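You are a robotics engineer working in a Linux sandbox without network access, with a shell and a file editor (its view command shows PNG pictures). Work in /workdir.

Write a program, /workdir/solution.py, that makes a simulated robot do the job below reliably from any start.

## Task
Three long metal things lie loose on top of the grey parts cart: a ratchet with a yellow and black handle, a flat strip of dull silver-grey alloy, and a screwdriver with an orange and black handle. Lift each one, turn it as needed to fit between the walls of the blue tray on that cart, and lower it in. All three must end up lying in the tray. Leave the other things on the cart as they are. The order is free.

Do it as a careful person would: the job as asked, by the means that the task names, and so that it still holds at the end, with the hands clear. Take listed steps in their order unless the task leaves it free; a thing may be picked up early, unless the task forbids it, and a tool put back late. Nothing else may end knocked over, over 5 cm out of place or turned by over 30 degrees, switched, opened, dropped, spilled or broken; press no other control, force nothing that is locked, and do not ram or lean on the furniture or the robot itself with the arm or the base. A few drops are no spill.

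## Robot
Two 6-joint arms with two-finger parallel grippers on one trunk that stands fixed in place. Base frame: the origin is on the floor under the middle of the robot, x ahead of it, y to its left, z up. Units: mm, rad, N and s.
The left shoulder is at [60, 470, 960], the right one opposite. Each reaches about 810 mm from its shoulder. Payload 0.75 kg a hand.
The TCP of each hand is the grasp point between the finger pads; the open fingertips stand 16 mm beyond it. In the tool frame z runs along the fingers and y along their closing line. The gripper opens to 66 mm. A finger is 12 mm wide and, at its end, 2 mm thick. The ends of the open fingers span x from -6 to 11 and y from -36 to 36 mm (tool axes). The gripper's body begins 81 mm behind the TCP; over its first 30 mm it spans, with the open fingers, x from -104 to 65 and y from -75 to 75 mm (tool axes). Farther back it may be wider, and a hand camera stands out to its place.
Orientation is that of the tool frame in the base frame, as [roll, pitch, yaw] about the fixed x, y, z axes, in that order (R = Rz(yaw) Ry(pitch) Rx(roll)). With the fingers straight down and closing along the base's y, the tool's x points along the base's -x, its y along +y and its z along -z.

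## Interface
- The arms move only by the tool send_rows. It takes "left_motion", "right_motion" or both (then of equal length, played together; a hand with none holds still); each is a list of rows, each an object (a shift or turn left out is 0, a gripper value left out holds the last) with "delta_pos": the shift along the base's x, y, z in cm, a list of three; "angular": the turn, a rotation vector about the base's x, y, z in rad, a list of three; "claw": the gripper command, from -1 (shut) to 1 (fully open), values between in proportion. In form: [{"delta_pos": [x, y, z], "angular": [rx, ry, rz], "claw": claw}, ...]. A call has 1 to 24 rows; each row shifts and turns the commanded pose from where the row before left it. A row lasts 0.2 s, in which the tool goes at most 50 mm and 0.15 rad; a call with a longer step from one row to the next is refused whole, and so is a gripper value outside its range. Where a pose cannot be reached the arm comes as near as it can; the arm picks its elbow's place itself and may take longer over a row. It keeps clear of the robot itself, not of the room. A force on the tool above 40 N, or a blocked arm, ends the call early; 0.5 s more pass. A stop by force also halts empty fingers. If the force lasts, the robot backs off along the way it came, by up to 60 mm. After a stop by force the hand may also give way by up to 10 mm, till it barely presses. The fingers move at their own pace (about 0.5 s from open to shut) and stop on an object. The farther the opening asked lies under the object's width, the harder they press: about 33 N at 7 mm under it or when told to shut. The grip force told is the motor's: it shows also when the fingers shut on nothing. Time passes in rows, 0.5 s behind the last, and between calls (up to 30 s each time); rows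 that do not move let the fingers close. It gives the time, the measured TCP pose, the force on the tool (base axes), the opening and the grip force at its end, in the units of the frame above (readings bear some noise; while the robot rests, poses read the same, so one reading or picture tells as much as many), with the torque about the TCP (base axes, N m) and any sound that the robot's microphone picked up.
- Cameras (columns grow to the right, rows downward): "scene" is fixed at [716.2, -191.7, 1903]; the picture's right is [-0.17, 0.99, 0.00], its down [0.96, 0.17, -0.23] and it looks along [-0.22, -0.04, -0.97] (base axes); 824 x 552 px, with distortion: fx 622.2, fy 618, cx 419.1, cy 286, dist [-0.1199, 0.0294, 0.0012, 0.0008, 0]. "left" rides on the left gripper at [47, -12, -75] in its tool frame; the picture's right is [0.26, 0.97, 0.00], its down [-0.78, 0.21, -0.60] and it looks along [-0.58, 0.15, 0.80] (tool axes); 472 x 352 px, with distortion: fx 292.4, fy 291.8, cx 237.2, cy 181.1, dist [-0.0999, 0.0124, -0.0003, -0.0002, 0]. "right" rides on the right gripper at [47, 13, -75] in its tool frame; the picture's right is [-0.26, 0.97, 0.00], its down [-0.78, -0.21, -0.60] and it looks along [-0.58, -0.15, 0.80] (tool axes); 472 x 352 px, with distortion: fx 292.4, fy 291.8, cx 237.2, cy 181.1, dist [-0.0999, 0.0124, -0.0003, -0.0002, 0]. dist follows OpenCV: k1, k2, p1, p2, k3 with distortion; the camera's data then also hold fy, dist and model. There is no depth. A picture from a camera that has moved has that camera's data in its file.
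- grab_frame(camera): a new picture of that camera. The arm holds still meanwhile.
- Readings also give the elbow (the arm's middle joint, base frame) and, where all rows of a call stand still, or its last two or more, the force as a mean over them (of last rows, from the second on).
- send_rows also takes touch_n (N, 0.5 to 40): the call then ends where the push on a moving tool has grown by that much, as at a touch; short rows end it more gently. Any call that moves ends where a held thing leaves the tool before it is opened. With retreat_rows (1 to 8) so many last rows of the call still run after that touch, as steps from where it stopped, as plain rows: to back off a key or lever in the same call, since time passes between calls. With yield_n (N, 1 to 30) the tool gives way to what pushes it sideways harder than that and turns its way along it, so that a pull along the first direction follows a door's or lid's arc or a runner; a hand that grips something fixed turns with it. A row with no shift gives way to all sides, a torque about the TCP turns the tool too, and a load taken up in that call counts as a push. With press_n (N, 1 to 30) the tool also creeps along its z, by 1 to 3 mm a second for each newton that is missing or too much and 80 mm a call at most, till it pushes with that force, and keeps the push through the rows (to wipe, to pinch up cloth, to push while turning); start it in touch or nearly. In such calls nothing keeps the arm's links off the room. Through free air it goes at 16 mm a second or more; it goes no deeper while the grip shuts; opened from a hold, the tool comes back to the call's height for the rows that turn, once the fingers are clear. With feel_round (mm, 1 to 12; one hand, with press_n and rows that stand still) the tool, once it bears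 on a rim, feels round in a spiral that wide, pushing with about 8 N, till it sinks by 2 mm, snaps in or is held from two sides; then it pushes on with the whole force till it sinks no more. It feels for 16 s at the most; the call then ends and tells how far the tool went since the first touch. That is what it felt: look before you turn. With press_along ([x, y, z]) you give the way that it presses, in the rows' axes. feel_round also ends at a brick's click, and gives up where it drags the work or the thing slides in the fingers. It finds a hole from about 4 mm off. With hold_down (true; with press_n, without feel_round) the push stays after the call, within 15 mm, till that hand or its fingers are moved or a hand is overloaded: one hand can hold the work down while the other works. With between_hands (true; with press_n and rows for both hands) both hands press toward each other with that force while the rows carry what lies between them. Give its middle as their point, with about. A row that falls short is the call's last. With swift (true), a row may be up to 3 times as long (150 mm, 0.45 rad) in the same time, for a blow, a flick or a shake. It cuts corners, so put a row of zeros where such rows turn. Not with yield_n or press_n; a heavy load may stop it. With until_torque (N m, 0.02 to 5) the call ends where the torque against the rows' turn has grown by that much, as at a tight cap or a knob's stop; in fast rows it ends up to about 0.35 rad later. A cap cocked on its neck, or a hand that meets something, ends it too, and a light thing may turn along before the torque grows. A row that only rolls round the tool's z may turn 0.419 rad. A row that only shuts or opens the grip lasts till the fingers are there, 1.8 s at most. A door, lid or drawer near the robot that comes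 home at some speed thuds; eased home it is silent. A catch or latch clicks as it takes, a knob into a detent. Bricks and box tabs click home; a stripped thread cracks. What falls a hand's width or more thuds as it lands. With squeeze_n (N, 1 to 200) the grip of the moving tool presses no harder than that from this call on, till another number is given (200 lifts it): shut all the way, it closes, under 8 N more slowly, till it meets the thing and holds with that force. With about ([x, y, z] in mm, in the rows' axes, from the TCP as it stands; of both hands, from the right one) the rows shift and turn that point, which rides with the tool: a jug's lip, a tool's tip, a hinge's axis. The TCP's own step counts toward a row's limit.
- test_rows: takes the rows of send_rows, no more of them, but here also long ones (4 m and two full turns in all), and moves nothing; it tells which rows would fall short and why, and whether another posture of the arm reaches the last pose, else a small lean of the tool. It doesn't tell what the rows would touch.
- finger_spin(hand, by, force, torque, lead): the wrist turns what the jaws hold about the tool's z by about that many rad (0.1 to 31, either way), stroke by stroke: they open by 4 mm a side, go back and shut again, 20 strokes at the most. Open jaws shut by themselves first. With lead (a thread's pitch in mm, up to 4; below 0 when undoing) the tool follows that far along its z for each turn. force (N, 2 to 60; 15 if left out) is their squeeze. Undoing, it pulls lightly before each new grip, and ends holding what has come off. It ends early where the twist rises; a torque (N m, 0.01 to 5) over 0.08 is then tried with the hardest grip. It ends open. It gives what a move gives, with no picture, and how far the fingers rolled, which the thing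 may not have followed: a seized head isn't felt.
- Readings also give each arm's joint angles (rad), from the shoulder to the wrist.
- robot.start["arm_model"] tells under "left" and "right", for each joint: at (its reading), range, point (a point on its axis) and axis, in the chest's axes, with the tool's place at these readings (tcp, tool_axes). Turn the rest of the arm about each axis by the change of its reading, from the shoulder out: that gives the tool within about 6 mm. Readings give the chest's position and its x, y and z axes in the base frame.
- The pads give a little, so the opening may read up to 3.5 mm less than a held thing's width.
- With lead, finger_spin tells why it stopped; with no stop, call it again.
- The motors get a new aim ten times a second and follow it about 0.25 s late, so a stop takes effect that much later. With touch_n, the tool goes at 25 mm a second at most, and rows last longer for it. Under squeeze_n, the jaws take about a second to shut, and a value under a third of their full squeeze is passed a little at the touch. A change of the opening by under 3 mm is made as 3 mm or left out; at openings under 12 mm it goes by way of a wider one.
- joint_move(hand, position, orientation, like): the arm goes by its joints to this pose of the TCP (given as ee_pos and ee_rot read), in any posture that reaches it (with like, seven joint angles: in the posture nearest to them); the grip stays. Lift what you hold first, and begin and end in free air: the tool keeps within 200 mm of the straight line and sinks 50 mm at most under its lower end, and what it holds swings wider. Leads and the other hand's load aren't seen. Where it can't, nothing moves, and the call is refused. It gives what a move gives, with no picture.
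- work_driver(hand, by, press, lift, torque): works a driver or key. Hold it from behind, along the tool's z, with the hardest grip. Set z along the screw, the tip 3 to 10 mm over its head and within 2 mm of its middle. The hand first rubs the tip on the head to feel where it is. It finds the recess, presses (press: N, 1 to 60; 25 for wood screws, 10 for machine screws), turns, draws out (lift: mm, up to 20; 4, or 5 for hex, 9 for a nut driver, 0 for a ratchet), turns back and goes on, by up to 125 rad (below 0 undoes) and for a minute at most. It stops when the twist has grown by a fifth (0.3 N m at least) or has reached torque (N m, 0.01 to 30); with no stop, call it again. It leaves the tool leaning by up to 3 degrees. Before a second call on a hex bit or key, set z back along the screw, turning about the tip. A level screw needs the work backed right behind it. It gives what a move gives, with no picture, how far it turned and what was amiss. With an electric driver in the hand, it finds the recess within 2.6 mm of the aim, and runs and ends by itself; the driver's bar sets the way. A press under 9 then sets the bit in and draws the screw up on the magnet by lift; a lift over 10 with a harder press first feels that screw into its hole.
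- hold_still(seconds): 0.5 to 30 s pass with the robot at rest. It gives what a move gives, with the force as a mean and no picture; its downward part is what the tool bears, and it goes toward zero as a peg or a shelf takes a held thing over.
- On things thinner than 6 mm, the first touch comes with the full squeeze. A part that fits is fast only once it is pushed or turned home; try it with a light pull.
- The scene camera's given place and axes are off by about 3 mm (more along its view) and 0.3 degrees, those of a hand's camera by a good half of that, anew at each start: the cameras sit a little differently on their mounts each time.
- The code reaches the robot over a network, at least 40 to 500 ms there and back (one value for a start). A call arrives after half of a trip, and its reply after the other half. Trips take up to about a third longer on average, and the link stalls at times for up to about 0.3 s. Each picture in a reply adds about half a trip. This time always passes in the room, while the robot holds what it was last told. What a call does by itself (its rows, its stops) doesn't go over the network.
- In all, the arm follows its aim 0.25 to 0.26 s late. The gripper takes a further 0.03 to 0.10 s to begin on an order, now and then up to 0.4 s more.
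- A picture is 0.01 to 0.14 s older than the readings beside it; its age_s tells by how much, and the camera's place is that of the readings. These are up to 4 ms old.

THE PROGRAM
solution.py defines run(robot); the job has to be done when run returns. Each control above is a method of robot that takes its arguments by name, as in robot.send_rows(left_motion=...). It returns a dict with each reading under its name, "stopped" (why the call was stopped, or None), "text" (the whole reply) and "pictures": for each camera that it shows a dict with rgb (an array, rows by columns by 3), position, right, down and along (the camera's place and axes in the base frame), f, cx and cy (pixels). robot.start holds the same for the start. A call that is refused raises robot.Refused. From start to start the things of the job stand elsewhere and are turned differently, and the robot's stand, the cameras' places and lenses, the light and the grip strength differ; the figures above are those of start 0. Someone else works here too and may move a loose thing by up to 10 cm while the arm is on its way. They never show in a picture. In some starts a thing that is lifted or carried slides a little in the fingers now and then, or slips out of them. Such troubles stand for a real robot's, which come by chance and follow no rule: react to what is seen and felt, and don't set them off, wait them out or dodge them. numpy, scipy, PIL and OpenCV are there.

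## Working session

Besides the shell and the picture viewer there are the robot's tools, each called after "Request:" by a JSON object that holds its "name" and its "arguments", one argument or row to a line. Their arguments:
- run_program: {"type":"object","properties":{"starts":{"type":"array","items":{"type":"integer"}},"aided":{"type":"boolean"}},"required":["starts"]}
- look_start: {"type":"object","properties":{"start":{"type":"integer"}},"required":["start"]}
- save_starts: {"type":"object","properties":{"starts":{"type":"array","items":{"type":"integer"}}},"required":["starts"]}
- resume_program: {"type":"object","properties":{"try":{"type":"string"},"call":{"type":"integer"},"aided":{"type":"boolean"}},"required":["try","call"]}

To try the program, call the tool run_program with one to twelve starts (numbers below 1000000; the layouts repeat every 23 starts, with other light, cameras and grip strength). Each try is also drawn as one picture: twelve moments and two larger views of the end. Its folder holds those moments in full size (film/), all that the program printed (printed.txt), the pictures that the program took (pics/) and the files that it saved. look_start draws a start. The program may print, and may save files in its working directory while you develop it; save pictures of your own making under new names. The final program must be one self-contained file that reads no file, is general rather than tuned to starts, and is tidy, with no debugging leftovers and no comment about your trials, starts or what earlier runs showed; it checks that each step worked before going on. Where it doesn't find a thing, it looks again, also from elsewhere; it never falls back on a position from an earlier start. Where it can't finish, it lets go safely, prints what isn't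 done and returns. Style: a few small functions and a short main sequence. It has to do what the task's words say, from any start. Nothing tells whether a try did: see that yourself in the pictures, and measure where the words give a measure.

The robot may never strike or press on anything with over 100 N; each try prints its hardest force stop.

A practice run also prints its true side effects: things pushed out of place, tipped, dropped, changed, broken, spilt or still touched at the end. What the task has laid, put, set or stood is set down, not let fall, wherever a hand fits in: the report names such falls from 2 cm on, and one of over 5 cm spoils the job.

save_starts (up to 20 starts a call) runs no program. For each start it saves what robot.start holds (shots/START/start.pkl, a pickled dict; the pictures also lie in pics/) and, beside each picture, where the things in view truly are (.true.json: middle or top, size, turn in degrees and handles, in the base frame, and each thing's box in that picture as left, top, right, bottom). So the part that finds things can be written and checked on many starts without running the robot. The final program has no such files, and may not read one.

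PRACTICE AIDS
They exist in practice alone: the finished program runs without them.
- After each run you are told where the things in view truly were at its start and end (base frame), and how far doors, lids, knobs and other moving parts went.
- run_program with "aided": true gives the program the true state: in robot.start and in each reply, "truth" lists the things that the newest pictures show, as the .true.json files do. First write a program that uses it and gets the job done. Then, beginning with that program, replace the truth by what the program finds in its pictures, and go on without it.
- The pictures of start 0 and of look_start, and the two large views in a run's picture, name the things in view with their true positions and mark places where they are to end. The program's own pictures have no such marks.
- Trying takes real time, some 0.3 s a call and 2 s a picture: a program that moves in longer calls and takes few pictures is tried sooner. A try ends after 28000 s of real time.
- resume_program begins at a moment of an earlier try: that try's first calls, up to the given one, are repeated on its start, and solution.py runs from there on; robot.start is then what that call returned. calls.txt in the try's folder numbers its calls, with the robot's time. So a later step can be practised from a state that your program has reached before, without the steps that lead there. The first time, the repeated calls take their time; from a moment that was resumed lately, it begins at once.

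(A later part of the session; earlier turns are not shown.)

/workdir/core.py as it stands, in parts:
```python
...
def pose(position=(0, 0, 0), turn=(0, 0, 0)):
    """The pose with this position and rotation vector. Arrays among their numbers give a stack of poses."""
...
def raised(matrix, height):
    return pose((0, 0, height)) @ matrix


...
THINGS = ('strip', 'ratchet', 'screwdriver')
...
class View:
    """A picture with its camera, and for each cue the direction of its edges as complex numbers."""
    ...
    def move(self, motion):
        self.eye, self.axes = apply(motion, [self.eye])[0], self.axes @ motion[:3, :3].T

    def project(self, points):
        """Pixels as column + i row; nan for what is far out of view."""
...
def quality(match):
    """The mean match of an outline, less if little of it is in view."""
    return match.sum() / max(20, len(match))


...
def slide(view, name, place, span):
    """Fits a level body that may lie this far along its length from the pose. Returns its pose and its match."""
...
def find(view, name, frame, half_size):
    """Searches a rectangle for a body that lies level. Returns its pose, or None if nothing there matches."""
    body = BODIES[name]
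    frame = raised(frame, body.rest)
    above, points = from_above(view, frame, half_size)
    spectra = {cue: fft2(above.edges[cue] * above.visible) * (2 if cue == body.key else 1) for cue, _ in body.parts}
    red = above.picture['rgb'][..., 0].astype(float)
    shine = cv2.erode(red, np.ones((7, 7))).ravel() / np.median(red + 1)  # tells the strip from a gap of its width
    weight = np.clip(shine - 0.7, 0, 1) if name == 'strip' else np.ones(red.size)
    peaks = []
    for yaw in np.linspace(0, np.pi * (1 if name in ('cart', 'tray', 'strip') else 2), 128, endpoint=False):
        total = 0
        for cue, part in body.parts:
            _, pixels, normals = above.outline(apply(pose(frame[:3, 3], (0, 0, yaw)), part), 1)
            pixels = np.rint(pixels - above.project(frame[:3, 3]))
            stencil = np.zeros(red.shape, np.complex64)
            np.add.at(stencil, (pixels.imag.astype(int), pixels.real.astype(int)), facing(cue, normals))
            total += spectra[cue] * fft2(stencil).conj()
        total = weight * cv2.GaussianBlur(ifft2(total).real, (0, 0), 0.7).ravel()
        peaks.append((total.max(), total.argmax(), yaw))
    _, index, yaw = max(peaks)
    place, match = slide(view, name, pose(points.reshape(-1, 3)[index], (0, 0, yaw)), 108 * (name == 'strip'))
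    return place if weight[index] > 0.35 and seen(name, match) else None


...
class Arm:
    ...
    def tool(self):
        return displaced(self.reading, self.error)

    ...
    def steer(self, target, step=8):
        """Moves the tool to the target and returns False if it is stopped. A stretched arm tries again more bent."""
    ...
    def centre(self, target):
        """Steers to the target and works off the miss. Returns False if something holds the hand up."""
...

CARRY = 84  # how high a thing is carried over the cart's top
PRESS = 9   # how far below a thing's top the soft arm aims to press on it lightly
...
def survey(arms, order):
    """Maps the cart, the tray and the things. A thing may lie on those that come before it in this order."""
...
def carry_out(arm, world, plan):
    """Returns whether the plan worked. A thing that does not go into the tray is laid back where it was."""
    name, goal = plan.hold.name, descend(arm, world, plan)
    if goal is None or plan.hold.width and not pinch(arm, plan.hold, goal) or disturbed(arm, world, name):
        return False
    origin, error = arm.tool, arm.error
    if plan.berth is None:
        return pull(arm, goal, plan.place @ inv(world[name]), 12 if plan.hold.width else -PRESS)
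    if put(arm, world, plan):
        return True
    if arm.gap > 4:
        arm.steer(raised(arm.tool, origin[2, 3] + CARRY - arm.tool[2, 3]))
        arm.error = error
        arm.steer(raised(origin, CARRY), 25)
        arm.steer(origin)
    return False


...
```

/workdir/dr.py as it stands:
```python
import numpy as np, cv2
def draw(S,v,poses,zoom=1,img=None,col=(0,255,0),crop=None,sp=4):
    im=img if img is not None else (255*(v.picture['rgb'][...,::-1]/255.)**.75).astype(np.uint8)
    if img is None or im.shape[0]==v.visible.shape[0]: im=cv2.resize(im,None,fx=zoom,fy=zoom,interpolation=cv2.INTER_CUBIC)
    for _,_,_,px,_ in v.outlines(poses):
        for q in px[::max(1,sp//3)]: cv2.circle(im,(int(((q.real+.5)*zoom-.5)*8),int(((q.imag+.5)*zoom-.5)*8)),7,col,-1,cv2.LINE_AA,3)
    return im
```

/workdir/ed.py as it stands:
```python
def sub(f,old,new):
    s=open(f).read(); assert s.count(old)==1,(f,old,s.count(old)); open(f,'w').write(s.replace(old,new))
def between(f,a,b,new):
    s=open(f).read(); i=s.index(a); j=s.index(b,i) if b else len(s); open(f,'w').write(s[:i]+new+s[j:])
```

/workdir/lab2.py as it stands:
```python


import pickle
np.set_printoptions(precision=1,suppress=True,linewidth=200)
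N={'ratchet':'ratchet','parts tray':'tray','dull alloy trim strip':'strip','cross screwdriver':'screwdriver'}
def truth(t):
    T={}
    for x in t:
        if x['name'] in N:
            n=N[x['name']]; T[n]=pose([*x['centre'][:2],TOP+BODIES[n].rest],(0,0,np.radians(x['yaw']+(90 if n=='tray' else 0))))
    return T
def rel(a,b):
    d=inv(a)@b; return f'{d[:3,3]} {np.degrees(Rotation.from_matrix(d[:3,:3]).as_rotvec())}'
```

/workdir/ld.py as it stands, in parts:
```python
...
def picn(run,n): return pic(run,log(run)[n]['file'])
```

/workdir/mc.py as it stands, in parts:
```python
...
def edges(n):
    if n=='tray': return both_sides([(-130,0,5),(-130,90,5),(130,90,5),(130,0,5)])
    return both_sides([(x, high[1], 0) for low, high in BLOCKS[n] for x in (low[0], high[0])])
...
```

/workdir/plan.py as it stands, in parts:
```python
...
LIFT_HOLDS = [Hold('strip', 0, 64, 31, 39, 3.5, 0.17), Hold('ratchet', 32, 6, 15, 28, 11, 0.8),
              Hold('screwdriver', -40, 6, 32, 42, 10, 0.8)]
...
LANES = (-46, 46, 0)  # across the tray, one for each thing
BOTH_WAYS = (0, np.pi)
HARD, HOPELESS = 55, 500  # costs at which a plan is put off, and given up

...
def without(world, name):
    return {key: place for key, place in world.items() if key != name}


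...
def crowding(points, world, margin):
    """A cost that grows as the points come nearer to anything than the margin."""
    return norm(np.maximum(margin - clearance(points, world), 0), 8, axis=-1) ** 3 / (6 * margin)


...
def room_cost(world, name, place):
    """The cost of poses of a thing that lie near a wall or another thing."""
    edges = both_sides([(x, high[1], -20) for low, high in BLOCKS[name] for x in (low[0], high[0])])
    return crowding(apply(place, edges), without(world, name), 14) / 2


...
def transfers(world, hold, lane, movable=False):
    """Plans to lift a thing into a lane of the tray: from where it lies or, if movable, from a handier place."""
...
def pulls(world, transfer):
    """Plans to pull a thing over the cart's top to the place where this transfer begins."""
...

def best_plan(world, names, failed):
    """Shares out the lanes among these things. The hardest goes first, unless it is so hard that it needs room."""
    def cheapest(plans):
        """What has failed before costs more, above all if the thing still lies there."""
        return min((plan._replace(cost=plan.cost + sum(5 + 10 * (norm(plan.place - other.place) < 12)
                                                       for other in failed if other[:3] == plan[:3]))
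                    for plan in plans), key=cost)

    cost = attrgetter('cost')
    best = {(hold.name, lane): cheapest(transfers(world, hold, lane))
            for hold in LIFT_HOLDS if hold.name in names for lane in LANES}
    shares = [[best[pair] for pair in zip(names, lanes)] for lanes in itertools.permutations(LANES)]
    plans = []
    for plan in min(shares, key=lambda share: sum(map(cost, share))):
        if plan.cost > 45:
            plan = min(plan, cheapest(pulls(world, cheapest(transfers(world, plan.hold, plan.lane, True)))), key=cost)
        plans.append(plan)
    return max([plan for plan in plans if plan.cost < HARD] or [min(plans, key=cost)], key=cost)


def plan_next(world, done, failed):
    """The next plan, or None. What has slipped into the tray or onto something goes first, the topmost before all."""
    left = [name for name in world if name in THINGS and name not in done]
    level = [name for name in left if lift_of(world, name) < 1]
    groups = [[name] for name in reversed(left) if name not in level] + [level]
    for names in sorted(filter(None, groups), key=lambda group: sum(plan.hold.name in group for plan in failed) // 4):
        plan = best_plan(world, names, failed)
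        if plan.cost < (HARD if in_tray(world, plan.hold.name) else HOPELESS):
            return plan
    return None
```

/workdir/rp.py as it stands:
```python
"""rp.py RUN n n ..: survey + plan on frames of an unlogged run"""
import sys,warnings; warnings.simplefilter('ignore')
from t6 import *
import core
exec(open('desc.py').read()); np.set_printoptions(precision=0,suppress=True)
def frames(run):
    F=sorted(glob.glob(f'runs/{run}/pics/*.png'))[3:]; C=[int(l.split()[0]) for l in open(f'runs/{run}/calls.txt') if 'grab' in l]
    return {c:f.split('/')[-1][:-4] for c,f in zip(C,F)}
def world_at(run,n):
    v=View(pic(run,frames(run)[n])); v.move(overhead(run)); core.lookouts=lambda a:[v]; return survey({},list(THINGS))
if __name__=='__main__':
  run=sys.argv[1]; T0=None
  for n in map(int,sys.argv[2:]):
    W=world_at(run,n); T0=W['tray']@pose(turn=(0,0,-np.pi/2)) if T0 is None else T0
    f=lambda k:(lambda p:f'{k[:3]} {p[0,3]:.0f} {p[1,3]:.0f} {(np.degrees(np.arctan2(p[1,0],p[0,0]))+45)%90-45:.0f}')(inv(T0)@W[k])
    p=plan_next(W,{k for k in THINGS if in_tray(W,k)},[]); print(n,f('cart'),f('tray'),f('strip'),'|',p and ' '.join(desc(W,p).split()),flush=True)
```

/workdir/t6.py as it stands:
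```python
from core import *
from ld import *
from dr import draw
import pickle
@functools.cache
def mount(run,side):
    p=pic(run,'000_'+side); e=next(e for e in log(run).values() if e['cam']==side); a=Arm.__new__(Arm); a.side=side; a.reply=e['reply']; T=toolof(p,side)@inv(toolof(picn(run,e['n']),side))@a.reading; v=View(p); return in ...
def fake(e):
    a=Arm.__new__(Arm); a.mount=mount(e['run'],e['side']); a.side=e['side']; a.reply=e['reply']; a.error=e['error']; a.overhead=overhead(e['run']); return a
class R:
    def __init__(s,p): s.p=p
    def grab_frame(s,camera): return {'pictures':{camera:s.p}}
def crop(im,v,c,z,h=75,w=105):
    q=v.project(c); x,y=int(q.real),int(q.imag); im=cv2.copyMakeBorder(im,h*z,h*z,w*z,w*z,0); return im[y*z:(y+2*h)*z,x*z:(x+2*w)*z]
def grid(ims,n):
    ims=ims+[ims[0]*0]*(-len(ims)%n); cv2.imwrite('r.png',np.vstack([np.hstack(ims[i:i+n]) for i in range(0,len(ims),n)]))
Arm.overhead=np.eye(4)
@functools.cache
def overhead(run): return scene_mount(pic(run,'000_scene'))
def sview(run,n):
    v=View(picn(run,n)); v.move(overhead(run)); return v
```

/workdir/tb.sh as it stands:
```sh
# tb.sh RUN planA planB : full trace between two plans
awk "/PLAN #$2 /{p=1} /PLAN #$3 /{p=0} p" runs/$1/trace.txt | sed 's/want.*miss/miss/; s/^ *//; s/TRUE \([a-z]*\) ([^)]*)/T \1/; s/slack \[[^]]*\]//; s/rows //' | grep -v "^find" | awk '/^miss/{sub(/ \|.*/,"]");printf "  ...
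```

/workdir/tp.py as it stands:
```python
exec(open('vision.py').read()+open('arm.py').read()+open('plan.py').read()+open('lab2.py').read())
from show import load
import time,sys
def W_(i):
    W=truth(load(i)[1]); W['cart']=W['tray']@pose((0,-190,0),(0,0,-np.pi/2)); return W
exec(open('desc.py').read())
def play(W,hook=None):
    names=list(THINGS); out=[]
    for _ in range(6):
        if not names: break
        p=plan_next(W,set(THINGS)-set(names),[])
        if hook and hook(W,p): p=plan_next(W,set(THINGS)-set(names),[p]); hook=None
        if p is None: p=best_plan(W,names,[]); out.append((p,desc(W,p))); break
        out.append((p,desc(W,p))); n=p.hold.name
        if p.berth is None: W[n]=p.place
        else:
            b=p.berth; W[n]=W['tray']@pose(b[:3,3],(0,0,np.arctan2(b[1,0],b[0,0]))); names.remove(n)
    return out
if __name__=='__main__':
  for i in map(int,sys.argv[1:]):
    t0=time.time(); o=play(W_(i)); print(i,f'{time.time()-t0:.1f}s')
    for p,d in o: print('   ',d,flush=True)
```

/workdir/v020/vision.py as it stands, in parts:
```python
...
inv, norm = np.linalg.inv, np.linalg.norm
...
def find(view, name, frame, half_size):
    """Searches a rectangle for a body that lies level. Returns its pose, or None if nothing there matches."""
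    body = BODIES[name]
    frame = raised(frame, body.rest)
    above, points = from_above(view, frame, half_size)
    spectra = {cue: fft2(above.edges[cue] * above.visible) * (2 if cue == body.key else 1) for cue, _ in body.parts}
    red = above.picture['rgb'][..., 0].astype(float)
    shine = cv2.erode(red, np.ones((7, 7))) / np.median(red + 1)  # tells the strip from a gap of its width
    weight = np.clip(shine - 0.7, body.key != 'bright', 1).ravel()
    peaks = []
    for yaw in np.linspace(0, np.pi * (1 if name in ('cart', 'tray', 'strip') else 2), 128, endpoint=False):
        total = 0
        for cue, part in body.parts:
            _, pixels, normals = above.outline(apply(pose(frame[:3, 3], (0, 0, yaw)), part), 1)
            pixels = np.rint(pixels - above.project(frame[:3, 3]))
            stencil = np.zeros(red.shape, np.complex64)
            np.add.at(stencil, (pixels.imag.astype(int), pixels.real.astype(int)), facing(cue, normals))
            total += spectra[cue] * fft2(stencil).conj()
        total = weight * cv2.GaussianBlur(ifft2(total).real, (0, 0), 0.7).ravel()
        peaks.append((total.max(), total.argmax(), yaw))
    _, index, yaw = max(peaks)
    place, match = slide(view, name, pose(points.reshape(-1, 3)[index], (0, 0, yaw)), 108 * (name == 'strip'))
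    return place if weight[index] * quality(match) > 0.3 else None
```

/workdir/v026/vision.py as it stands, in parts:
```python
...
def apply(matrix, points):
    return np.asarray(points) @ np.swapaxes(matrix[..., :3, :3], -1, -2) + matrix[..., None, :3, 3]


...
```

```bash
cd /workdir
python - <<'E'
import glob,re,collections
R=collections.defaultdict(list)
for f in sorted(glob.glob('runs/0[23]*_start*/trace.txt')):
    name=None;seq=[];on=False
    for l in open(f):
        if l.startswith('PLAN'): name=l.split()[2]; on=False; pull='PULL' in l; seq=[]
        if 'pinch True' in l and not pull: on=True
        m=re.search(r'TRUE (\w+) .*uvz \[(.*)\] yaw \S+ tilt (\d+) z (\S+?)\.\.(\S+)',l)
        if on and m and m[1][:5]==name: seq.append((float(m[4]),int(m[3])))
        if on and 'inhand' in l:
            on=False
            if seq: R[name].append((seq[-1][0],seq[-1][1],seq[-2][0] if len(seq)>1 else -1,f.split('/')[1]))
for k,v in R.items():
    v.sort(); print(k,len(v),[int(x[0]) for x in v]); print('   ',v[:6])
E
grep -E "find #(169|193|237)" runs/032_start148/trace.txt
```

```text
strip 50 [47, 48, 58, 63, 70, 70, 71, 71, 74, 75, 76, 76, 77, 77, 80, 80, 81, 81, 81, 83, 84, 85, 85, 85, 85, 86, 87, 87, 87, 87, 87, 88, 88, 89, 90, 91, 93, 94, 95, 96, 96, 96, 96, 96, 96, 97, 97, 99, 99, 102]
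    [(47.0, 34, 78.0, '032_start171'), (48.0, 26, 81.0, '032_start125'), (58.0, 11, 80.0, '032_start148'), (63.0, 23, 84.0, '022_start56'), (70.0, 9, 72.0, '022_start52'), (70.0, 12, 80.0, '025_start71')]
screw 46 [63, 69, 70, 71, 71, 71, 74, 74, 74, 76, 76, 76, 77, 77, 78, 78, 78, 78, 79, 80, 80, 81, 81, 81, 81, 82, 84, 84, 84, 84, 85, 85, 86, 86, 86, 87, 88, 88, 88, 88, 89, 89, 90, 91, 91, 95]
    [(63.0, 17, 84.0, '022_start60'), (69.0, 11, 86.0, '022_start56'), (70.0, 12, 83.0, '032_start83'), (71.0, 11, 84.0, '032_start171'), (71.0, 12, 83.0, '022_start62'), (71.0, 14, 85.0, '032_start99')]
ratch 46 [71, 75, 79, 79, 80, 80, 80, 80, 80, 80, 82, 83, 83, 83, 84, 84, 85, 85, 85, 86, 86, 87, 87, 88, 89, 89, 89, 89, 89, 89, 89, 90, 90, 91, 91, 91, 91, 91, 92, 93, 93, 94, 94, 95, 97, 97]
    [(71.0, 6, 79.0, '022_start58'), (75.0, 5, 75.0, '025_start74'), (79.0, 6, 75.0, '025_start68'), (79.0, 6, 88.0, '032_start148'), (80.0, 7, 82.0, '032_start116'), (80.0, 9, 74.0, '032_start148')]
  find #169 cart [545.2  49.6 788. ] 135.4 pitch 0
  find #169 tray [405.8 184.2 788. ] 44.5 pitch 0
  find #169 screwdriver [-6.4 42.4 19. ] -2.1 pitch 0
  find #169 ratchet [ -36.  -507.9   43.3] 0.4 pitch -2
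  find #169 strip [ 15.1 -17.   39. ] 55.2 pitch -8
  find #193 cart [545.2  49.7 788. ] 135.4 pitch 0
  find #193 tray [405.3 184.6 788. ] 44.6 pitch 0
  find #193 screwdriver [-6.4 42.6 19. ] -2.5 pitch 0
  find #193 ratchet [ -43.5 -508.4   43.3] 0.3 pitch -2
  find #193 strip [ 13.5 -16.4  39. ] 54.3 pitch -8
  find #237 cart [545.2  49.7 788. ] 135.4 pitch 0
  find #237 tray [404.9 185.1 788. ] 44.8 pitch 0
  find #237 screwdriver [-6.6 42.9 19. ] -2.6 pitch 0
  find #237 ratchet [ -41.5 -508.7   43.3] 0.2 pitch -2
  find #237 strip [ 5.  -8.7 37. ] 52.5 pitch -8
```

```bash
cd /workdir && sh tb.sh 032_start99 102 999 | grep -v "^locate" | tail -22; grep "find #13" runs/032_start99/trace.txt; export OMP_NUM_THREADS=1; python vw.py 032_start99 124 125 127 132 2>&1 | tail -1
```

```text
slide #113 ratchet 0.4
#114 r 3 z 34.3 F [-19.4 -13.9 3.8] gap 27.8 st 550 miss [-0.4 1.1 0.5]
#116 r 2 z 30.1 F [-21.7 -13.7 2.9] gap 27.8 st 552 miss [1.8 -0.4 0.2]
#117 r 1 z 25.4 F [23.5 14.1 -6.9] gap 27.8 st 549 miss [-2.7 -1.4 -4.5]
#118 r 2 z 34.7 F [-4.8 -2.8 -7.7] gap 27.8 st 552 miss [1.2 1.5 4.8]
#119 r 3 z 24.0 F [-21.4 -14.2 6.4] gap 27.4 st 554 miss [1.1 -1.1 4.5]
#120 r 2 z 23.1 F [-19.8 -13.5 5.8] gap 18.5 st 554 
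#121 r 2 z 23.1 F [-14.6 -11.6 11.8] gap 18.1 st 555 miss [2.1 -0.2 7.4]
#122 r 2 z 23.1 F [-16.6 -10.9 12.5] gap 15.2 st 555 
#123 r 2 z 23.1 F [-15.4 -10.9 11.8] gap 15.2 st 555 
pinch True 123
T ratchet uvz [160.7 -0.2 16. ] yaw -90.0 tilt 2 z -1.0..34.0
slide #124 ratchet -0.6
#125 r 18 z 86.4 F [ -1.3 -0.9 -11.1] gap 15.2 st 566 miss [-0.7 -1.3 -20.7]
#126 r 4 z 104.6 F [13.3 8.3 -8. ] gap 15.2 st 566 miss [-0.1 0.8 -2.5]
T ratchet uvz [161.3 0.6 97. ] yaw -91.0 tilt 3 z 80.0..114.0
#128 r 11 z 120.8 F [0.2 0.8 1.1] gap 0.0 st 571 stopped in row 10 (right hand): the held thing left the tool; the commanded pose 
put False 128
#129 r 2 z 120.8 F [-0.2 0.7 0.6] gap 8.1 st 571 
#130 r 10 z 221.2 F [-1.2 -1.6 -8.7] gap 8.1 st 579 miss [2.0 4.8 -2.5]
#131 r 18 z 290.1 F [11.6 2.8 5.8] gap 8.1 st 397 miss [-0.9 -1.9 18.1]
T ratchet uvz [40.3 -4.3 17. ] yaw -83.0 tilt 127 z -8.0..41.0
  find #132 cart [612.3 -72.6 788. ] 128.5 pitch 0
  find #132 tray [494.4  76.4 788. ] 38.6 pitch 0
  find #132 strip [ 1.8 41.5 11. ] -0.1 pitch 0
  find #132 screwdriver [ 7.  -2.1 19. ] 1.6 pitch 0
  find #132 ratchet [  0.7 -45.3  16. ] -172.9 pitch 0
KeyError: 125
```

```bash
cd /workdir && cat mc.py desc.py; export OMP_NUM_THREADS=1; python - <<'E'
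from t6 import *
run='032_start148'
v=View(picn(run,169)); v.move(overhead(run))
import core
core.lookouts=lambda a:[v]; W=survey({},list(THINGS))
im=draw(None,v,W,2,sp=6); c=v.project(W['cart'][:3,3]); x,y=int(c.real*2),int(c.imag*2)
cv2.imwrite('r.png',cv2.resize(im[max(0,y-420):y+420,max(0,x-520):x+520],None,fx=.8,fy=.8))
for n in THINGS: print(n,quality(slide(v,n,W[n],0)[1]))
E
```

```text
from tp import *
def edges(n):
    if n=='tray': return both_sides([(-130,0,5),(-130,90,5),(130,90,5),(130,0,5)])
    return both_sides([(x, high[1], 0) for low, high in BLOCKS[n] for x in (low[0], high[0])])
def case(k):
    rng=np.random.default_rng(k); i=k%23; W=W_(i); n=(THINGS+('tray',))[k//23%4]; tag=[]
    def hook(W,p):
        if n not in('tray',p.hold.name): return False
        while True:
            a=rng.uniform(0,2*np.pi); d=rng.uniform(30,100); P=pose(W['cart'][:3,:3]@(d*np.cos(a),d*np.sin(a),0))@W[n]@pose(turn=(0,0,rng.normal()*.03))
            if clearance(apply(P,edges(n)),without(W,n)).min()>3: break
        W[n]=P; tag.append(f'{k} L{i} {n[:5]} u{d*np.cos(a):.0f} v{d*np.sin(a):.0f}'); return True
    o=play(W,hook); return o,tag[0]
if __name__=='__main__':
  for k in map(int,sys.argv[1:]):
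    o,t=case(k)
    print(t,' '.join(f'{p.hold.name[:3]}{"P" if p.berth is None else ""}:{p.cost:.0f}' for p,_ in o),flush=True)
    for p,d in o:
        if p.cost>75: print('      ',d,flush=True)
def desc(W,p):
    n=p.hold.name; pull=p.berth is None; e=(inv(W[n])@p.place) if pull else p.berth
    o=f'{n[:5]} {p.cost:5.1f} {p.side[0]}{int(p.flip>0)} s{p.grasp[0,3]:4.0f} p{np.degrees(np.arcsin(p.grasp[0,2])):4.0f} {"PULL" if pull else "at"} {e[0,3]:3.0f} {e[1,3]:3.0f}'
    for P in (W[n],p.place if pull else W['tray']@p.berth):
        T=P@p.grasp; st,_,tw=posture(p.side,T); y=np.cross([0,0,1],P[:3,0])
        o+=f' | st {st:3.0f} tw {np.degrees(tw):4.0f} r {np.degrees(np.arctan2(T[:3,2]@y,-T[2,2])):3.0f} c {clearance(apply(T,hand_edges(p.hold.opening)),without(W,n)).min():2.0f}'
    return o
strip 0.7614583966550428
ratchet 0.2377308323652379
screwdriver 0.6429006316661813
```

View /workdir/r.png

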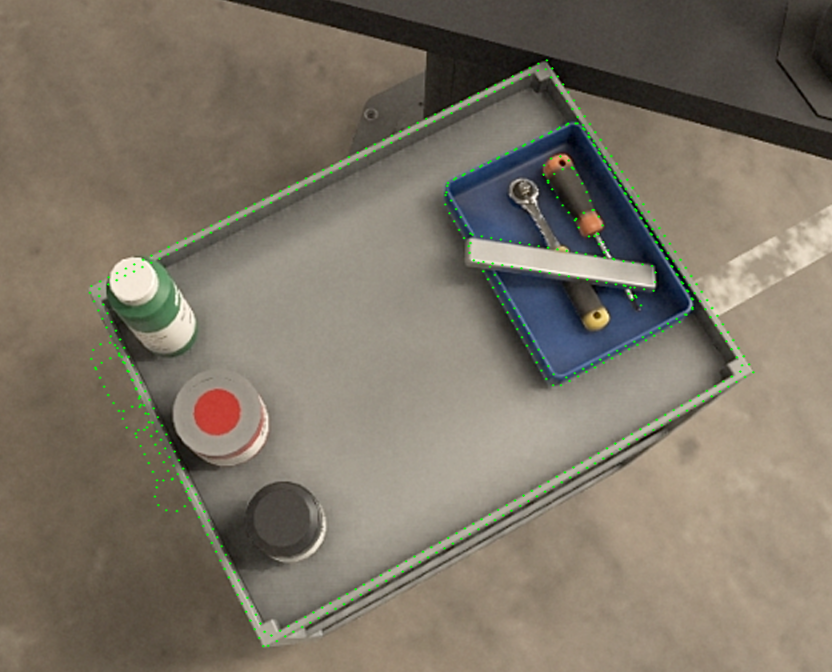

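```bash
cd /workdir && sh tb.sh 032_start171 86 129 | sed -n '/pinch True/,$p' | grep -vE "^locate|^scene|^slide" | head -24; sh tb.sh 032_start125 3 50 | sed -n '/pinch True/,$p' | grep -vE "^locate|^scene|^slide" | head -24
```

```text
pinch True 105
#107 l 15 z 95.9 F [ -3.7 2.2 -10.2] gap 31.8 st 579 miss [1.4 -1.1 -8.2]
#108 l 2 z 104.5 F [ 33.2 -13. -0.7] gap 31.8 st 577 miss [0.6 0.8 0.4]
T strip uvz [ 12.9 172.3 89. ] yaw -1.0 tilt 2 z 78.0..101.0
#110 l 24 z 100.5 F [ 8.2 -4.7 1.6] gap 31.4 st 552 
#111 l 18 z 108.5 F [-18. 25. -1.5] gap 31.4 st 572 miss [1.4 1.4 0.6]
T strip uvz [40.6 15.6 83. ] yaw 81.0 tilt 34 z 47.0..119.0
inhand #113 [1.7 1.7 6.2 | -0.0 4.6 2.4]
#114 l 6 z 106.2 F [-18.9 26.9 -1.4] gap 31.4 st 578 miss [-0.3 0.6 0.1]
#115 l 5 z 88.4 F [-0.7 0.9 4.5] gap 31.4 st 577 miss [0.3 0.0 3.5]
T strip uvz [50.3 5.5 65. ] yaw 83.0 tilt 37 z 29.0..102.0
inhand #117 [-3.2 -0.8 1.4 | -0.0 8.8 0.4]
#118 l 5 z 63.2 F [-2.5 3.8 2.4] gap 31.4 st 574 miss [-1.6 1.6 -3.9]
#119 l 1 z 67.9 F [-18.6 25.8 -0.2] gap 31.4 st 576 miss [-0.4 0.2 0.8]
T strip uvz [46.8 4.8 44. ] yaw 83.0 tilt 35 z 9.0..79.0
inhand #121 [-1.0 -1.4 0.4 | 0.0 9.2 0.0]
#122 l 10 z 40.0 F [ 2.4 -3.3 5.9] gap 31.4 st 572 miss [0.4 -1.1 5.9]
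#123 l 2 z 34.5 F [-14.6 19.2 4.3] gap 31.4 st 572 miss [0.7 0.6 0.4]
#124 l 4 z 32.5 F [-3.5 3.5 11. ] gap 31.4 st 573 miss [3.6 -2.6 13.4]
put True 124
#125 l 2 z 33.1 F [ 2.5 -3.8 0.6] gap 39.2 st 573 
#126 l 12 z 110.6 F [ 14.8 -21.8 -3.8] gap 39.2 st 549 miss [-2.4 3.2 -16.5]
#127 l 24 z 265.3 F [ 0. -1.5 -9.6] gap 39.2 st 390 
#128 l 3 z 292.4 F [ 0.4 0.2 -8.7] gap 39.2 st 402 miss [1.9 -4.8 20.4]
pinch True 24
T strip uvz [ 38.9 174.7 7. ] yaw 1.0 tilt 0 z 0.0..14.0
#26 l 16 z 96.5 F [-5.2 0.7 -9. ] gap 31.3 st 576 miss [4.1 5.1 -8.0]
#27 l 3 z 102.2 F [ 32.2 -13. -1.9] gap 31.3 st 570 miss [-0.7 0.1 -2.3]
T strip uvz [ 38.2 173.9 89. ] yaw 1.0 tilt 0 z 81.0..97.0
#29 l 24 z 110.2 F [ 18.4 -12. -4.7] gap 31.3 st 546 
#30 l 24 z 113.9 F [-14.6 15.7 -0.2] gap 31.3 st 548 
#31 l 24 z 112.6 F [-16.6 24.7 -2. ] gap 31.3 st 571 miss [0.9 0.5 4.2]
T strip uvz [-5.7 -2.8 85. ] yaw 85.0 tilt 26 z 48.0..123.0
inhand #33 [-9.5 -1.5 -0.2 | 0.0 -2.5 0.2]
#34 l 9 z 80.1 F [ 3. -3.7 2.8] gap 31.3 st 566 miss [-2.4 0.2 -1.2]
#35 l 2 z 82.2 F [-18.1 25.2 -1.3] gap 31.3 st 569 miss [0.1 0.2 0.9]
T strip uvz [-8.5 7.1 64. ] yaw 87.0 tilt 23 z 34.0..94.0
inhand #37 [11.6 -1.4 6.5 | 0.0 1.8 -1.9]
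#38 l 5 z 70.4 F [-12.2 19.2 2.2] gap 31.3 st 573 miss [2.4 0.7 1.3]
#39 l 1 z 66.0 F [-12.7 21. 0. ] gap 31.3 st 574 miss [-1.1 1.2 -3.1]
#40 l 2 z 66.1 F [ 11.5 -17.9 -5.8] gap 31.3 st 573 miss [0.2 0.1 -3.0]
T strip uvz [ 0.7 2.1 50. ] yaw 85.0 tilt 22 z 22.0..77.0
inhand #42 [-4.2 -1.1 5.8 | 0.0 7.0 -0.3]
#43 l 6 z 46.5 F [-14.9 24.7 4.3] gap 31.3 st 576 miss [-1.6 -2.6 9.3]
#44 l 2 z 39.7 F [-5.7 6.1 4.3] gap 31.3 st 577 miss [0.4 0.5 2.5]
#45 l 4 z 25.7 F [-1.5 2.1 6.8] gap 31.3 st 577 miss [2.3 -0.9 3.5]
put True 45
#46 l 2 z 26.7 F [ 5.5 -10.4 6.7] gap 39.3 st 577 
```

```bash
cd /workdir && python - <<'E'
import glob,re,collections
R=[]
for f in sorted(glob.glob('runs/0[23]*_start*/trace.txt')+glob.glob('runs/018_*/trace.txt')):
    name=None;on=False
    for l in open(f):
        if l.startswith('PLAN'): name=l.split()[2]; on=False; pull='PULL' in l; s=float(re.search(r' s *(-?\d+) p',l)[1]); low=None
        m=re.search(r'#\d+ [lr] rows \d+ z (\S+)',l)
        if m and not on: z=float(m[1])
        if 'pinch True' in l and not pull: on=True
        m=re.search(r'TRUE strip .* z (\S+?)\.\.(\S+)',l)
        if m: low=float(m[1])
        if on and 'inhand' in l:
            on=False
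            if name=='strip': R.append((abs(s),abs(float(l.split('|')[1].split()[1])),low))
R.sort(); print(' '.join(f'{s:.0f}:{d:.0f}/{z:.0f}' for s,d,z in R))
E
```

```text
0:0/80 2:3/74 16:1/76 18:2/81 20:0/83 21:0/93 21:1/83 22:2/85 23:8/70 25:3/79 26:1/87 27:0/80 27:0/96 29:1/87 29:3/99 30:2/87 31:0/90 33:6/71 33:8/70 37:2/85 37:2/87 38:1/86 38:2/87 40:0/93 40:3/83 41:0/96 42:1/96 44:2/87 46:2/74 47:1/84 47:1/95 47:1/101 48:1/96 48:5/47 49:2/76 49:6/73 49:8/58 50:3/88 51:0/87 51:0/96 51:1/81 51:1/94 51:2/48 52:0/97 52:0/99 52:1/103 52:1/81 52:2/96 52:3/77 53:0/97 53:0/63 53:0/89 53:1/85 53:1/71 54:1/102 54:2/85 54:2/91 56:0/75 56:1/91 56:2/88 60:6/77 61:0/92
```

```bash
cd /workdir && cp -r v026 v032 && cp vision.py arm.py plan.py main.py debug.py v032/ && python - <<'E'
from ed import *
between('plan.py',"def best_plan(","def plan_next(",'''def best_plan(world, names, failed):
    """Shares out the lanes among these things. The hardest goes first, unless it is so hard that it needs room."""
    def cheapest(plans):
        """What has failed before costs more, above all if the thing still lies there."""
        return min((plan._replace(cost=plan.cost + sum(5 + 10 * (norm(plan.place - other.place) < 12)
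                                                       for other in failed if other[:3] == plan[:3]))
                    for plan in plans), key=cost)

    def first_step(hold, lane):
        plan = cheapest(transfers(world, hold, lane))
        if plan.cost < EASY:
            return plan
        return min(plan, cheapest(pulls(world, cheapest(transfers(world, hold, lane, True)))), key=cost)

    cost = attrgetter('cost')
    best = {(hold.name, lane): first_step(hold, lane) for hold in LIFT_HOLDS if hold.name in names for lane in LANES}
    shares = [[best[pair] for pair in zip(names, lanes)] for lanes in itertools.permutations(LANES)]
    plans = min(shares, key=lambda share: sum(map(cost, share)))
    return choose(plans)


def choose(plans):
    cost = attrgetter('cost')
    return max([plan for plan in plans if plan.cost < HARD] or [min(plans, key=cost)], key=cost)


''')
sub('plan.py',"HARD, HOPELESS = 55, 500  # costs at which a plan is put off, and given up","EASY, HARD, HOPELESS = 45, 55, 500  # costs above which a pull is weighed, a plan is put off, and it is given up")
sub('plan.py',"return crowding(apply(place, edges), without(world, name), 14) / 2","return crowding(apply(place, np.r_[edges, edges[::3] * (1, 0, 1)]), without(world, name), 14) / 2")
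E
cat ed.py; sed -n '/^def best_plan/,$p' plan.py | grep -n "def " ; cat ds.py | head -30; python ds.py 2>&1 | tail -60
```

```text
def sub(f,old,new):
    s=open(f).read(); assert s.count(old)==1,(f,old,s.count(old)); open(f,'w').write(s.replace(old,new))
def between(f,a,b,new):
    s=open(f).read(); i=s.index(a); j=s.index(b,i) if b else len(s); open(f,'w').write(s[:i]+new+s[j:])
1:def best_plan(world, names, failed):
3:    def cheapest(plans):
9:    def first_step(hold, lane):
22:def choose(plans):
27:def plan_next(world, done, failed):
import glob,pickle,numpy as np
O=[]
for d in sorted(x for x in glob.glob('runs/*') if x[5:8]>='012'):
    try: L=[e for e in pickle.load(open(d+'/log.pkl','rb')) if 'cam' in e and 'truth' in e]
    except Exception: continue
    if not L or 'tray' not in L[0]['truth']: continue
    y=np.exp(-1j*np.radians(L[0]['truth']['tray'][3]))
    for a,b in zip(L,L[1:]):
        if b['stage']!='pinch': continue
        for n,v in b['truth'].items():
            if n in a['truth']:
                w=complex(*np.subtract(v[:2],a['truth'][n][:2]))*y
                if abs(w)>20: O.append(f"{n[:5]} u{w.real:.0f} v{w.imag:.0f} yaw{v[3]-a['truth'][n][3]:.0f} {d[5:8]}/{d[14:]}")
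print(*sorted(O),sep='; ')
ratch u-12 v-68 yaw1 014/31; ratch u-12 v-83 yaw1 022/58; ratch u-23 v-53 yaw3 022/55; ratch u-3 v47 yaw1 012/13; ratch u-8 v-80 yaw1 018/36; ratch u13 v-54 yaw-2 018/46; ratch u48 v-32 yaw-14 025/70; ratch u6 v50 yaw-1 012/13; ratch u85 v-25 yaw-6 032/116; screw u-28 v11 yaw-1 012/13; screw u-28 v8 yaw1 024/66; screw u-29 v11 yaw0 022/61; screw u28 v-12 yaw0 018/42; screw u30 v-6 yaw0 021/47; screw u53 v16 yaw0 022/62; screw u54 v21 yaw2 014/33; screw u55 v4 yaw0 032/99; screw u60 v17 yaw0 025/72; strip u-28 v-10 yaw0 032/171; strip u-52 v11 yaw-1 020/47; strip u26 v-15 yaw0 014/29; strip u40 v-18 yaw0 032/148; strip u44 v9 yaw0 032/84; strip u55 v11 yaw0 022/53; strip u57 v-18 yaw0 018/38; strip u65 v-3 yaw0 032/93; strip u76 v-10 yaw0 031/102; strip u93 v2 yaw0 014/37; tray u24 v-1 yaw0 022/64; tray u28 v-12 yaw0 032/122; tray u30 v-2 yaw0 013/19; tray u31 v-2 yaw0 025/78; tray u38 v-4 yaw0 022/57; tray u40 v-12 yaw-1 032/126; tray u42 v-12 yaw0 025/74
```

```bash
cd /workdir && export OMP_NUM_THREADS=1 && cat > mc2.py <<'E'
"""mc2.py LAYOUT..: order policies under the disturbances seen"""
import tp; from tp import *
cost=attrgetter('cost')
D=[('strip',40,-18),('strip',76,-10),('strip',55,11),('tray',40,-10),('tray',28,-2),('screwdriver',55,17),('screwdriver',-28,11),('ratchet',-12,-80),('ratchet',4,50)]
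POL={'55':lambda p:p.cost<55,'p110':lambda p:p.cost<55*(1+(p.berth is None)),'110':lambda p:p.cost<110,'500':lambda p:p.cost<500}
C={}; bp=tp.best_plan; tp.choose=lambda plans:plans
def cached(W,names,failed):
    k=(tuple(names),len(failed),np.round(np.array(list(W.values())),2).tobytes())
    if k not in C: C[k]=bp(W,names,failed)
    return max([p for p in C[k] if OK(p)] or [min(C[k],key=cost)],key=cost)
tp.best_plan=cached
for i in map(int,sys.argv[1:]):
  for n,u,v in D:
    R={}
    for name,OK in POL.items():
        def hook(W,p):
            if n not in('tray',p.hold.name): return False
            W[n]=pose((W['tray']@pose(turn=(0,0,-np.pi/2)))[:3,:3]@(u,v,0))@W[n]; return True
        o=play(W_(i),hook); R.setdefault(' '.join(f'{p.hold.name[:3]}{"P" if p.berth is None else "fmn"[p.lane//46+1].upper().join("()")}{p.cost:.0f}' for p,_ in o),[]).append(name)
    print(f'L{i} {n[:5]} {u} {v}:',' || '.join((','.join(v)+': ' if len(R)>1 else '')+k for k,v in R.items()),flush=True)
E
(timeout 570 python mc2.py 10 > m_a.txt 2>&1 &); timeout 570 python mc2.py 11 > m_b.txt 2>&1; sleep 5; cat m_a.txt m_b.txt
```

```text
L10 strip 40 -18: 55: scr(F)32 rat(N)15 strP113 str(M)89 || p110,110,500: strP58 str(M)33 scr(F)38 rat(N)28
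L10 strip 76 -10: 55: scr(F)32 rat(N)15 strP120 strP101 str(M)90 || p110,110,500: strP74 str(M)33 scr(N)43 rat(F)16
L10 strip 55 11: 55: scr(F)32 rat(N)15 strP117 str(M)88 || p110,110,500: strP59 str(M)33 scr(F)44 rat(N)20
L10 tray 40 -10: strP55 scrP43 scr(F)37 ratP37 str(M)33 rat(N)18
L11 strip 40 -18: strP50 str(M)28 scr(F)27 rat(N)12
L11 strip 76 -10: 55: scr(F)23 rat(N)6 strP90 str(M)57 || p110,110,500: strP66 str(M)34 scr(F)28 rat(N)12
L11 strip 55 11: 55: scr(F)23 strP52 str(M)27 rat(N)14 || p110,110,500: strP55 str(M)28 scr(F)28 rat(N)13
L11 tray 40 -10: scr(F)44 strP33 str(M)26 rat(N)27
L11 tray 28 -2: strP37 scr(F)25 str(M)29 rat(N)20
L11 screw 55 17: str(M)39 scrP37 rat(N)12 scr(F)11
L11 screw -28 11: str(M)39 scr(N)42 rat(F)6
L11 ratch -12 -80: str(M)39 scr(F)27 rat(N)14
L11 ratch 4 50: str(M)39 scr(F)27 rat(N)33
```

```bash
cd /workdir && export OMP_NUM_THREADS=1 && python - <<'E'
from ed import *
between('plan.py',"    return choose(plans)","    return max([plan for plan in plans if plan.cost < HARD]","")
sub('plan.py',"EASY, HARD, HOPELESS = 45, 55, 500  # costs above which a pull is weighed, a plan is put off, and it is given up","EASY, HARD, HOPELESS = 45, 110, 500  # costs above which a pull is weighed, a plan is put off, and it is given up")
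sub('main.py',"CARRY = 84","CARRY = 96")
sub('main.py',"        arm.steer(raised(arm.tool, origin[2, 3] + CARRY - arm.tool[2, 3]))","        arm.centre(raised(arm.tool, origin[2, 3] + CARRY - arm.tool[2, 3]))")
sub('vision.py',"""    shine = cv2.erode(red, np.ones((7, 7))).ravel() / np.median(red + 1)  # tells the strip from a gap of its width
    weight = np.clip(shine - 0.7, 0, 1) if name == 'strip' else np.ones(red.size)
""","""    shine = cv2.erode(red, np.ones((7, 7))) / np.median(red + 1)  # tells the strip from a gap of its width
    weight = np.clip(shine - 0.7, 0, 1) if name == 'strip' else np.ones(red.shape)
    weight = np.pad(weight[10:-10, 10:-10], 10).ravel()
""")
E
sh mk.sh; sed -n '/^def best_plan/,/^def plan_next/p' plan.py; python tp.py 10 0 | cut -c1-110; python - <<'E'
from t6 import *
run='032_start148'
import core
for k in (169,193,237):
  v=View(picn(run,k)); v.move(overhead(run))
  core.lookouts=lambda a:[v]; W=survey({},list(THINGS))
  print([(n,np.round((inv(W['tray'])@W[n])[:3,3]),round(float(quality(slide(v,n,W[n],0)[1])),2)) for n in THINGS if n in W])
E
python rp.py 032_start99 132
```

```text
def best_plan(world, names, failed):
    """Shares out the lanes among these things. The hardest goes first, unless it is so hard that it needs room."""
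    def cheapest(plans):
        """What has failed before costs more, above all if the thing still lies there."""
        return min((plan._replace(cost=plan.cost + sum(5 + 10 * (norm(plan.place - other.place) < 12)
                                                       for other in failed if other[:3] == plan[:3]))
                    for plan in plans), key=cost)

    def first_step(hold, lane):
        plan = cheapest(transfers(world, hold, lane))
        if plan.cost < EASY:
            return plan
        return min(plan, cheapest(pulls(world, cheapest(transfers(world, hold, lane, True)))), key=cost)

    cost = attrgetter('cost')
    best = {(hold.name, lane): first_step(hold, lane) for hold in LIFT_HOLDS if hold.name in names for lane in LANES}
    shares = [[best[pair] for pair in zip(names, lanes)] for lanes in itertools.permutations(LANES)]
    plans = min(shares, key=lambda share: sum(map(cost, share)))
    return max([plan for plan in plans if plan.cost < HARD] or [min(plans, key=cost)], key=cost)


def plan_next(world, done, failed):
10 14.3s
    strip  41.4 l0 s -55 p  27 at   3   5 | st 570 tw  -29 r   1 c  0 | st 561 tw  122 r -23 c  8
    screw  38.9 r0 s -40 p  23 at -10 -48 | st 542 tw -110 r   1 c  0 | st 570 tw   -9 r -13 c  3
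    ratch  24.3 r1 s  34 p -35 at   0  48 | st 566 tw    5 r  15 c  9 | st 565 tw   -6 r  -7 c  2
0 11.9s
    strip  22.8 l0 s -50 p  20 at   2   1 | st 568 tw  -34 r  -0 c  2 | st 541 tw  106 r -11 c 22
    screw  16.4 l0 s -42 p   7 at   1  48 | st 559 tw    7 r  -1 c  3 | st 551 tw   88 r   5 c  3
    ratch  11.9 r1 s  33 p -33 at  -3 -47 | st 547 tw    6 r  -4 c 30 | st 561 tw  -25 r   7 c  4
[('strip', array([ 14., -14.,  33.]), 0.76), ('ratchet', array([ -8., -10.,  47.]), 0.07), ('screwdriver', array([-4., 40., 28.]), 0.64)]
[('strip', array([ 12., -14.,  33.]), 0.78), ('ratchet', array([ -7., -12.,  50.]), 0.09), ('screwdriver', array([-5., 40., 28.]), 0.63)]
[('strip', array([ 5., -9., 31.]), 0.69), ('ratchet', array([ -6., -11.,  50.]), 0.01), ('screwdriver', array([-7., 43., 27.]), 0.66)]
132 car 190 -1 -0 tra 0 0 0 str -42 2 -0 | None
```

```bash
cd /workdir; python - <<'E'
import glob,re,collections
Z=collections.defaultdict(list)
for f in sorted(glob.glob('runs/0[23]*_start*/trace.txt')+glob.glob('runs/018_*/trace.txt')):
    name=None;on=False
    for l in open(f):
        if l.startswith('PLAN'): name=l.split()[2]; on=False; plan=' '.join(l.split()[4:9])
        m=re.search(r'#(\d+) [lr] rows (\d+) z (\S+).*gap (\S+)',l)
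        if m and not on: z,g=float(m[3]),m[4]
        w=re.search(r'miss \[\S+ \S+ (\S+)',l)
        if w and not on: miss=w[1]
        if 'pinch True' in l: on=True; n0=int(l.split()[-1]); Z[name].append(float(miss))
        if on and 'left the tool' in l: print(f.split('/')[1],name,plan,'z',z,'miss',miss,'gap',g,'call +',int(m[1])-n0,re.search(r'row \d+',l)[0],'/',m[2],'at z',m[3]); on=False
for k,v in Z.items(): print(k,len(v),sorted(v)[::6])
E
sh tb.sh 032_start116 87 119 | grep -E "^T|PLAN|left the"
```

```text
018_start39 ratch r1 s 34 p -29 z 23.6 miss 7.6 gap 15.9 call + 1 row 15 / 18 at z 79.4
018_start40 screw r0 s -41 p 16 z 20.1 miss 0.9 gap 30.4 call + 4 row 9 / 24 at z 103.8
020_start47 ratch r1 s 33 p -22 z 20.4 miss 5.0 gap 15.4 call + 4 row 1 / 7 at z 110.2
021_start47 strip l1 s 56 p -22 z 19.2 miss 0.9 gap 31.7 call + 1 row 11 / 14 at z 77.8
022_start52 screw l0 s -40 p -7 z 17.4 miss -2.4 gap 31.6 call + 1 row 7 / 12 at z 65.9
022_start54 strip l1 s 44 p -10 z 18.5 miss 0.4 gap 31.7 call + 1 row 11 / 13 at z 80.8
022_start54 strip l0 s 13 p -23 z 20.5 miss 2.9 gap 31.2 call + 1 row 8 / 16 at z 55.7
022_start54 ratch r1 s 32 p -36 z 22.9 miss 7.3 gap 15.8 call + 1 row 15 / 24 at z 52.6
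022_start62 ratch r1 s 34 p -32 z 21.8 miss 6.2 gap 15.4 call + 1 row 12 / 15 at z 72.3
022_start62 strip l0 s 38 p -22 z 20.6 miss 3.0 gap 31.6 call + 1 row 7 / 18 at z 42.5
032_start116 ratch r1 s 33 p -23 z 21.0 miss 5.4 gap 15.1 call + 2 row 8 / 12 at z 62.7
032_start148 strip l0 s 49 p -24 z 27.2 miss 8.1 gap 32.0 call + 20 row 7 / 24 at z 137.7
032_start148 strip l1 s 13 p -3 z 47.4 miss 0.8 gap 32.0 call + 2 row 6 / 14 at z 81.1
032_start99 ratch r1 s 35 p -27 z 23.1 miss 7.4 gap 15.2 call + 5 row 10 / 11 at z 120.8
ratch 73 [-1.2, 4.5, 5.2, 5.6, 6.0, 6.3, 6.4, 6.7, 6.9, 7.2, 7.5, 8.3, 9.9]
strip 74 [-1.6, -0.6, 0.1, 0.5, 0.8, 1.2, 1.6, 2.0, 2.6, 3.1, 3.7, 5.2, 8.3]
screw 64 [-2.4, -0.5, -0.2, 0.6, 0.8, 1.2, 1.8, 2.1, 2.3, 3.4, 5.6]
PLAN #87 ratch 3.8 r1 s 33 p -23 at -1 -48 | st 549 tw 12 r 6 c 23 | st 537 tw -4 r 7 c 6
#107 r 12 z 62.7 F [-12.4 -7.4 -1.3] gap 0.0 st 545 stopped in row 8 (right hand): the held thing left the tool; the commanded pos
T ratchet uvz [166.9 -2.9 16. ] yaw -91.0 tilt 0 z 0.0..33.0
PLAN #111 ratch 18.7 r1 s 33 p -22 at 1 -49 | st 547 tw 9 r 9 c 27 | st 538 tw -4 r 7 c 6
T ratchet uvz [252. -27.7 16. ] yaw -97.0 tilt 1 z 0.0..33.0
```

Request:
{"name": "run_program", "arguments": {
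  "starts": [194,240],
  "aided": true
}}

```text
start 194: the program ran to its end; ended at 473 s after 271 calls; force stops 0; side effects: none; picture: runs/033_start194/film.png
truly, at the start (base frame, mm): ratchet middle [651.0, -60.0, 804.0], turned -135.0 degrees; parts tray middle [538.0, 53.0, 811.0], turned -45.0 degrees; dull alloy trim strip middle [689.0, 149.0, 795.0], turned -45.0 degrees; cross screwdriver middle [443.0, -100.0, 803.0], turned -45.0 degrees
truly, at the end (base frame, mm): ratchet middle [563.0, 20.0, 808.0], turned -135.0 degrees; parts tray middle [533.0, 54.0, 811.0], turned -45.0 degrees; dull alloy trim strip middle [534.0, 52.0, 799.0], turned 45.0 degrees; cross screwdriver middle [507.0, 87.0, 807.0], turned 46.0 degrees
PLAN #3 strip  41.8 l1 s  55 p -27 at  -3   5 | st 570 tw  -28 r  -0 c  0 | st 554 tw  123 r  24 c  8
  put False 24
PLAN #28 strip  43.9 l1 s  53 p -28 PULL  12  -4 | st 550 tw  -22 r  -3 c  9 | st 540 tw  -24 r  -3 c 10
PLAN #48 strip  36.4 l1 s  50 p -23 at   0   5 | st 568 tw  -26 r   5 c  1 | st 552 tw  121 r  24 c  9
  put False 67
PLAN #71 strip  42.7 l1 s  49 p -27 PULL   1  -2 | st 548 tw  -24 r  -4 c  9 | st 548 tw  -24 r  -4 c  9
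PLAN #94 strip  42.5 l0 s  49 p -25 at  -4   0 | st 565 tw  150 r   6 c  1 | st 562 tw  -58 r  24 c  8
PLAN #137 screw  45.8 r0 s -43 p  24 at  -8  51 | st 539 tw -111 r   1 c -1 | st 568 tw    3 r  18 c  2
  put False 159
PLAN #163 screw  48.8 r1 s  45 p  -0 PULL -25  -1 | st 535 tw   97 r   0 c  9 | st 532 tw   94 r   0 c  9
PLAN #191 screw  47.5 l0 s -44 p  13 at   2  43 | st 568 tw   12 r  -6 c  0 | st 567 tw  102 r  -8 c  1
PLAN #231 ratch  17.9 r1 s  31 p -36 at  -1 -47 | st 569 tw    6 r  15 c  8 | st 559 tw   -6 r   8 c  3

start 240: the program ran to its end; ended at 341 s after 168 calls; force stops 0; side effects: none; picture: runs/033_start240/film.png
truly, at the start (base frame, mm): ratchet middle [651.0, -60.0, 804.0], turned -135.0 degrees; parts tray middle [538.0, 52.0, 811.0], turned -45.0 degrees; dull alloy trim strip middle [689.0, 149.0, 795.0], turned -45.0 degrees; cross screwdriver middle [443.0, -100.0, 803.0], turned -45.0 degrees; shampoo bottle middle [745.0, -349.0, 885.0], turned -135.0 degrees
truly, at the end (base frame, mm): ratchet middle [577.0, 9.0, 808.0], turned -133.0 degrees; parts tray middle [539.0, 53.0, 811.0], turned -44.0 degrees; dull alloy trim strip middle [541.0, 43.0, 799.0], turned -134.0 degrees; cross screwdriver middle [499.0, 82.0, 807.0], turned 47.0 degrees
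PLAN #3 strip  40.9 l1 s  55 p -33 PULL  21   2 | st 549 tw  -31 r  -6 c 12 | st 529 tw  -33 r  -6 c 11
PLAN #24 screw  36.2 r0 s -43 p  26 at -11  43 | st 546 tw -111 r   0 c -0 | st 570 tw    4 r  14 c  9
PLAN #68 strip  58.6 l1 s  50 p -29 PULL   8  -6 | st 548 tw  -27 r  -6 c  9 | st 543 tw  -29 r  -6 c 15
PLAN #89 strip  48.7 l1 s  57 p -20 at  -5  -4 | st 569 tw  -26 r  -1 c  1 | st 568 tw -122 r -26 c  4
PLAN #128 ratch  27.6 r1 s  35 p -35 at  -9 -52 | st 568 tw    7 r  13 c 10 | st 557 tw   -5 r  12 c  2
```

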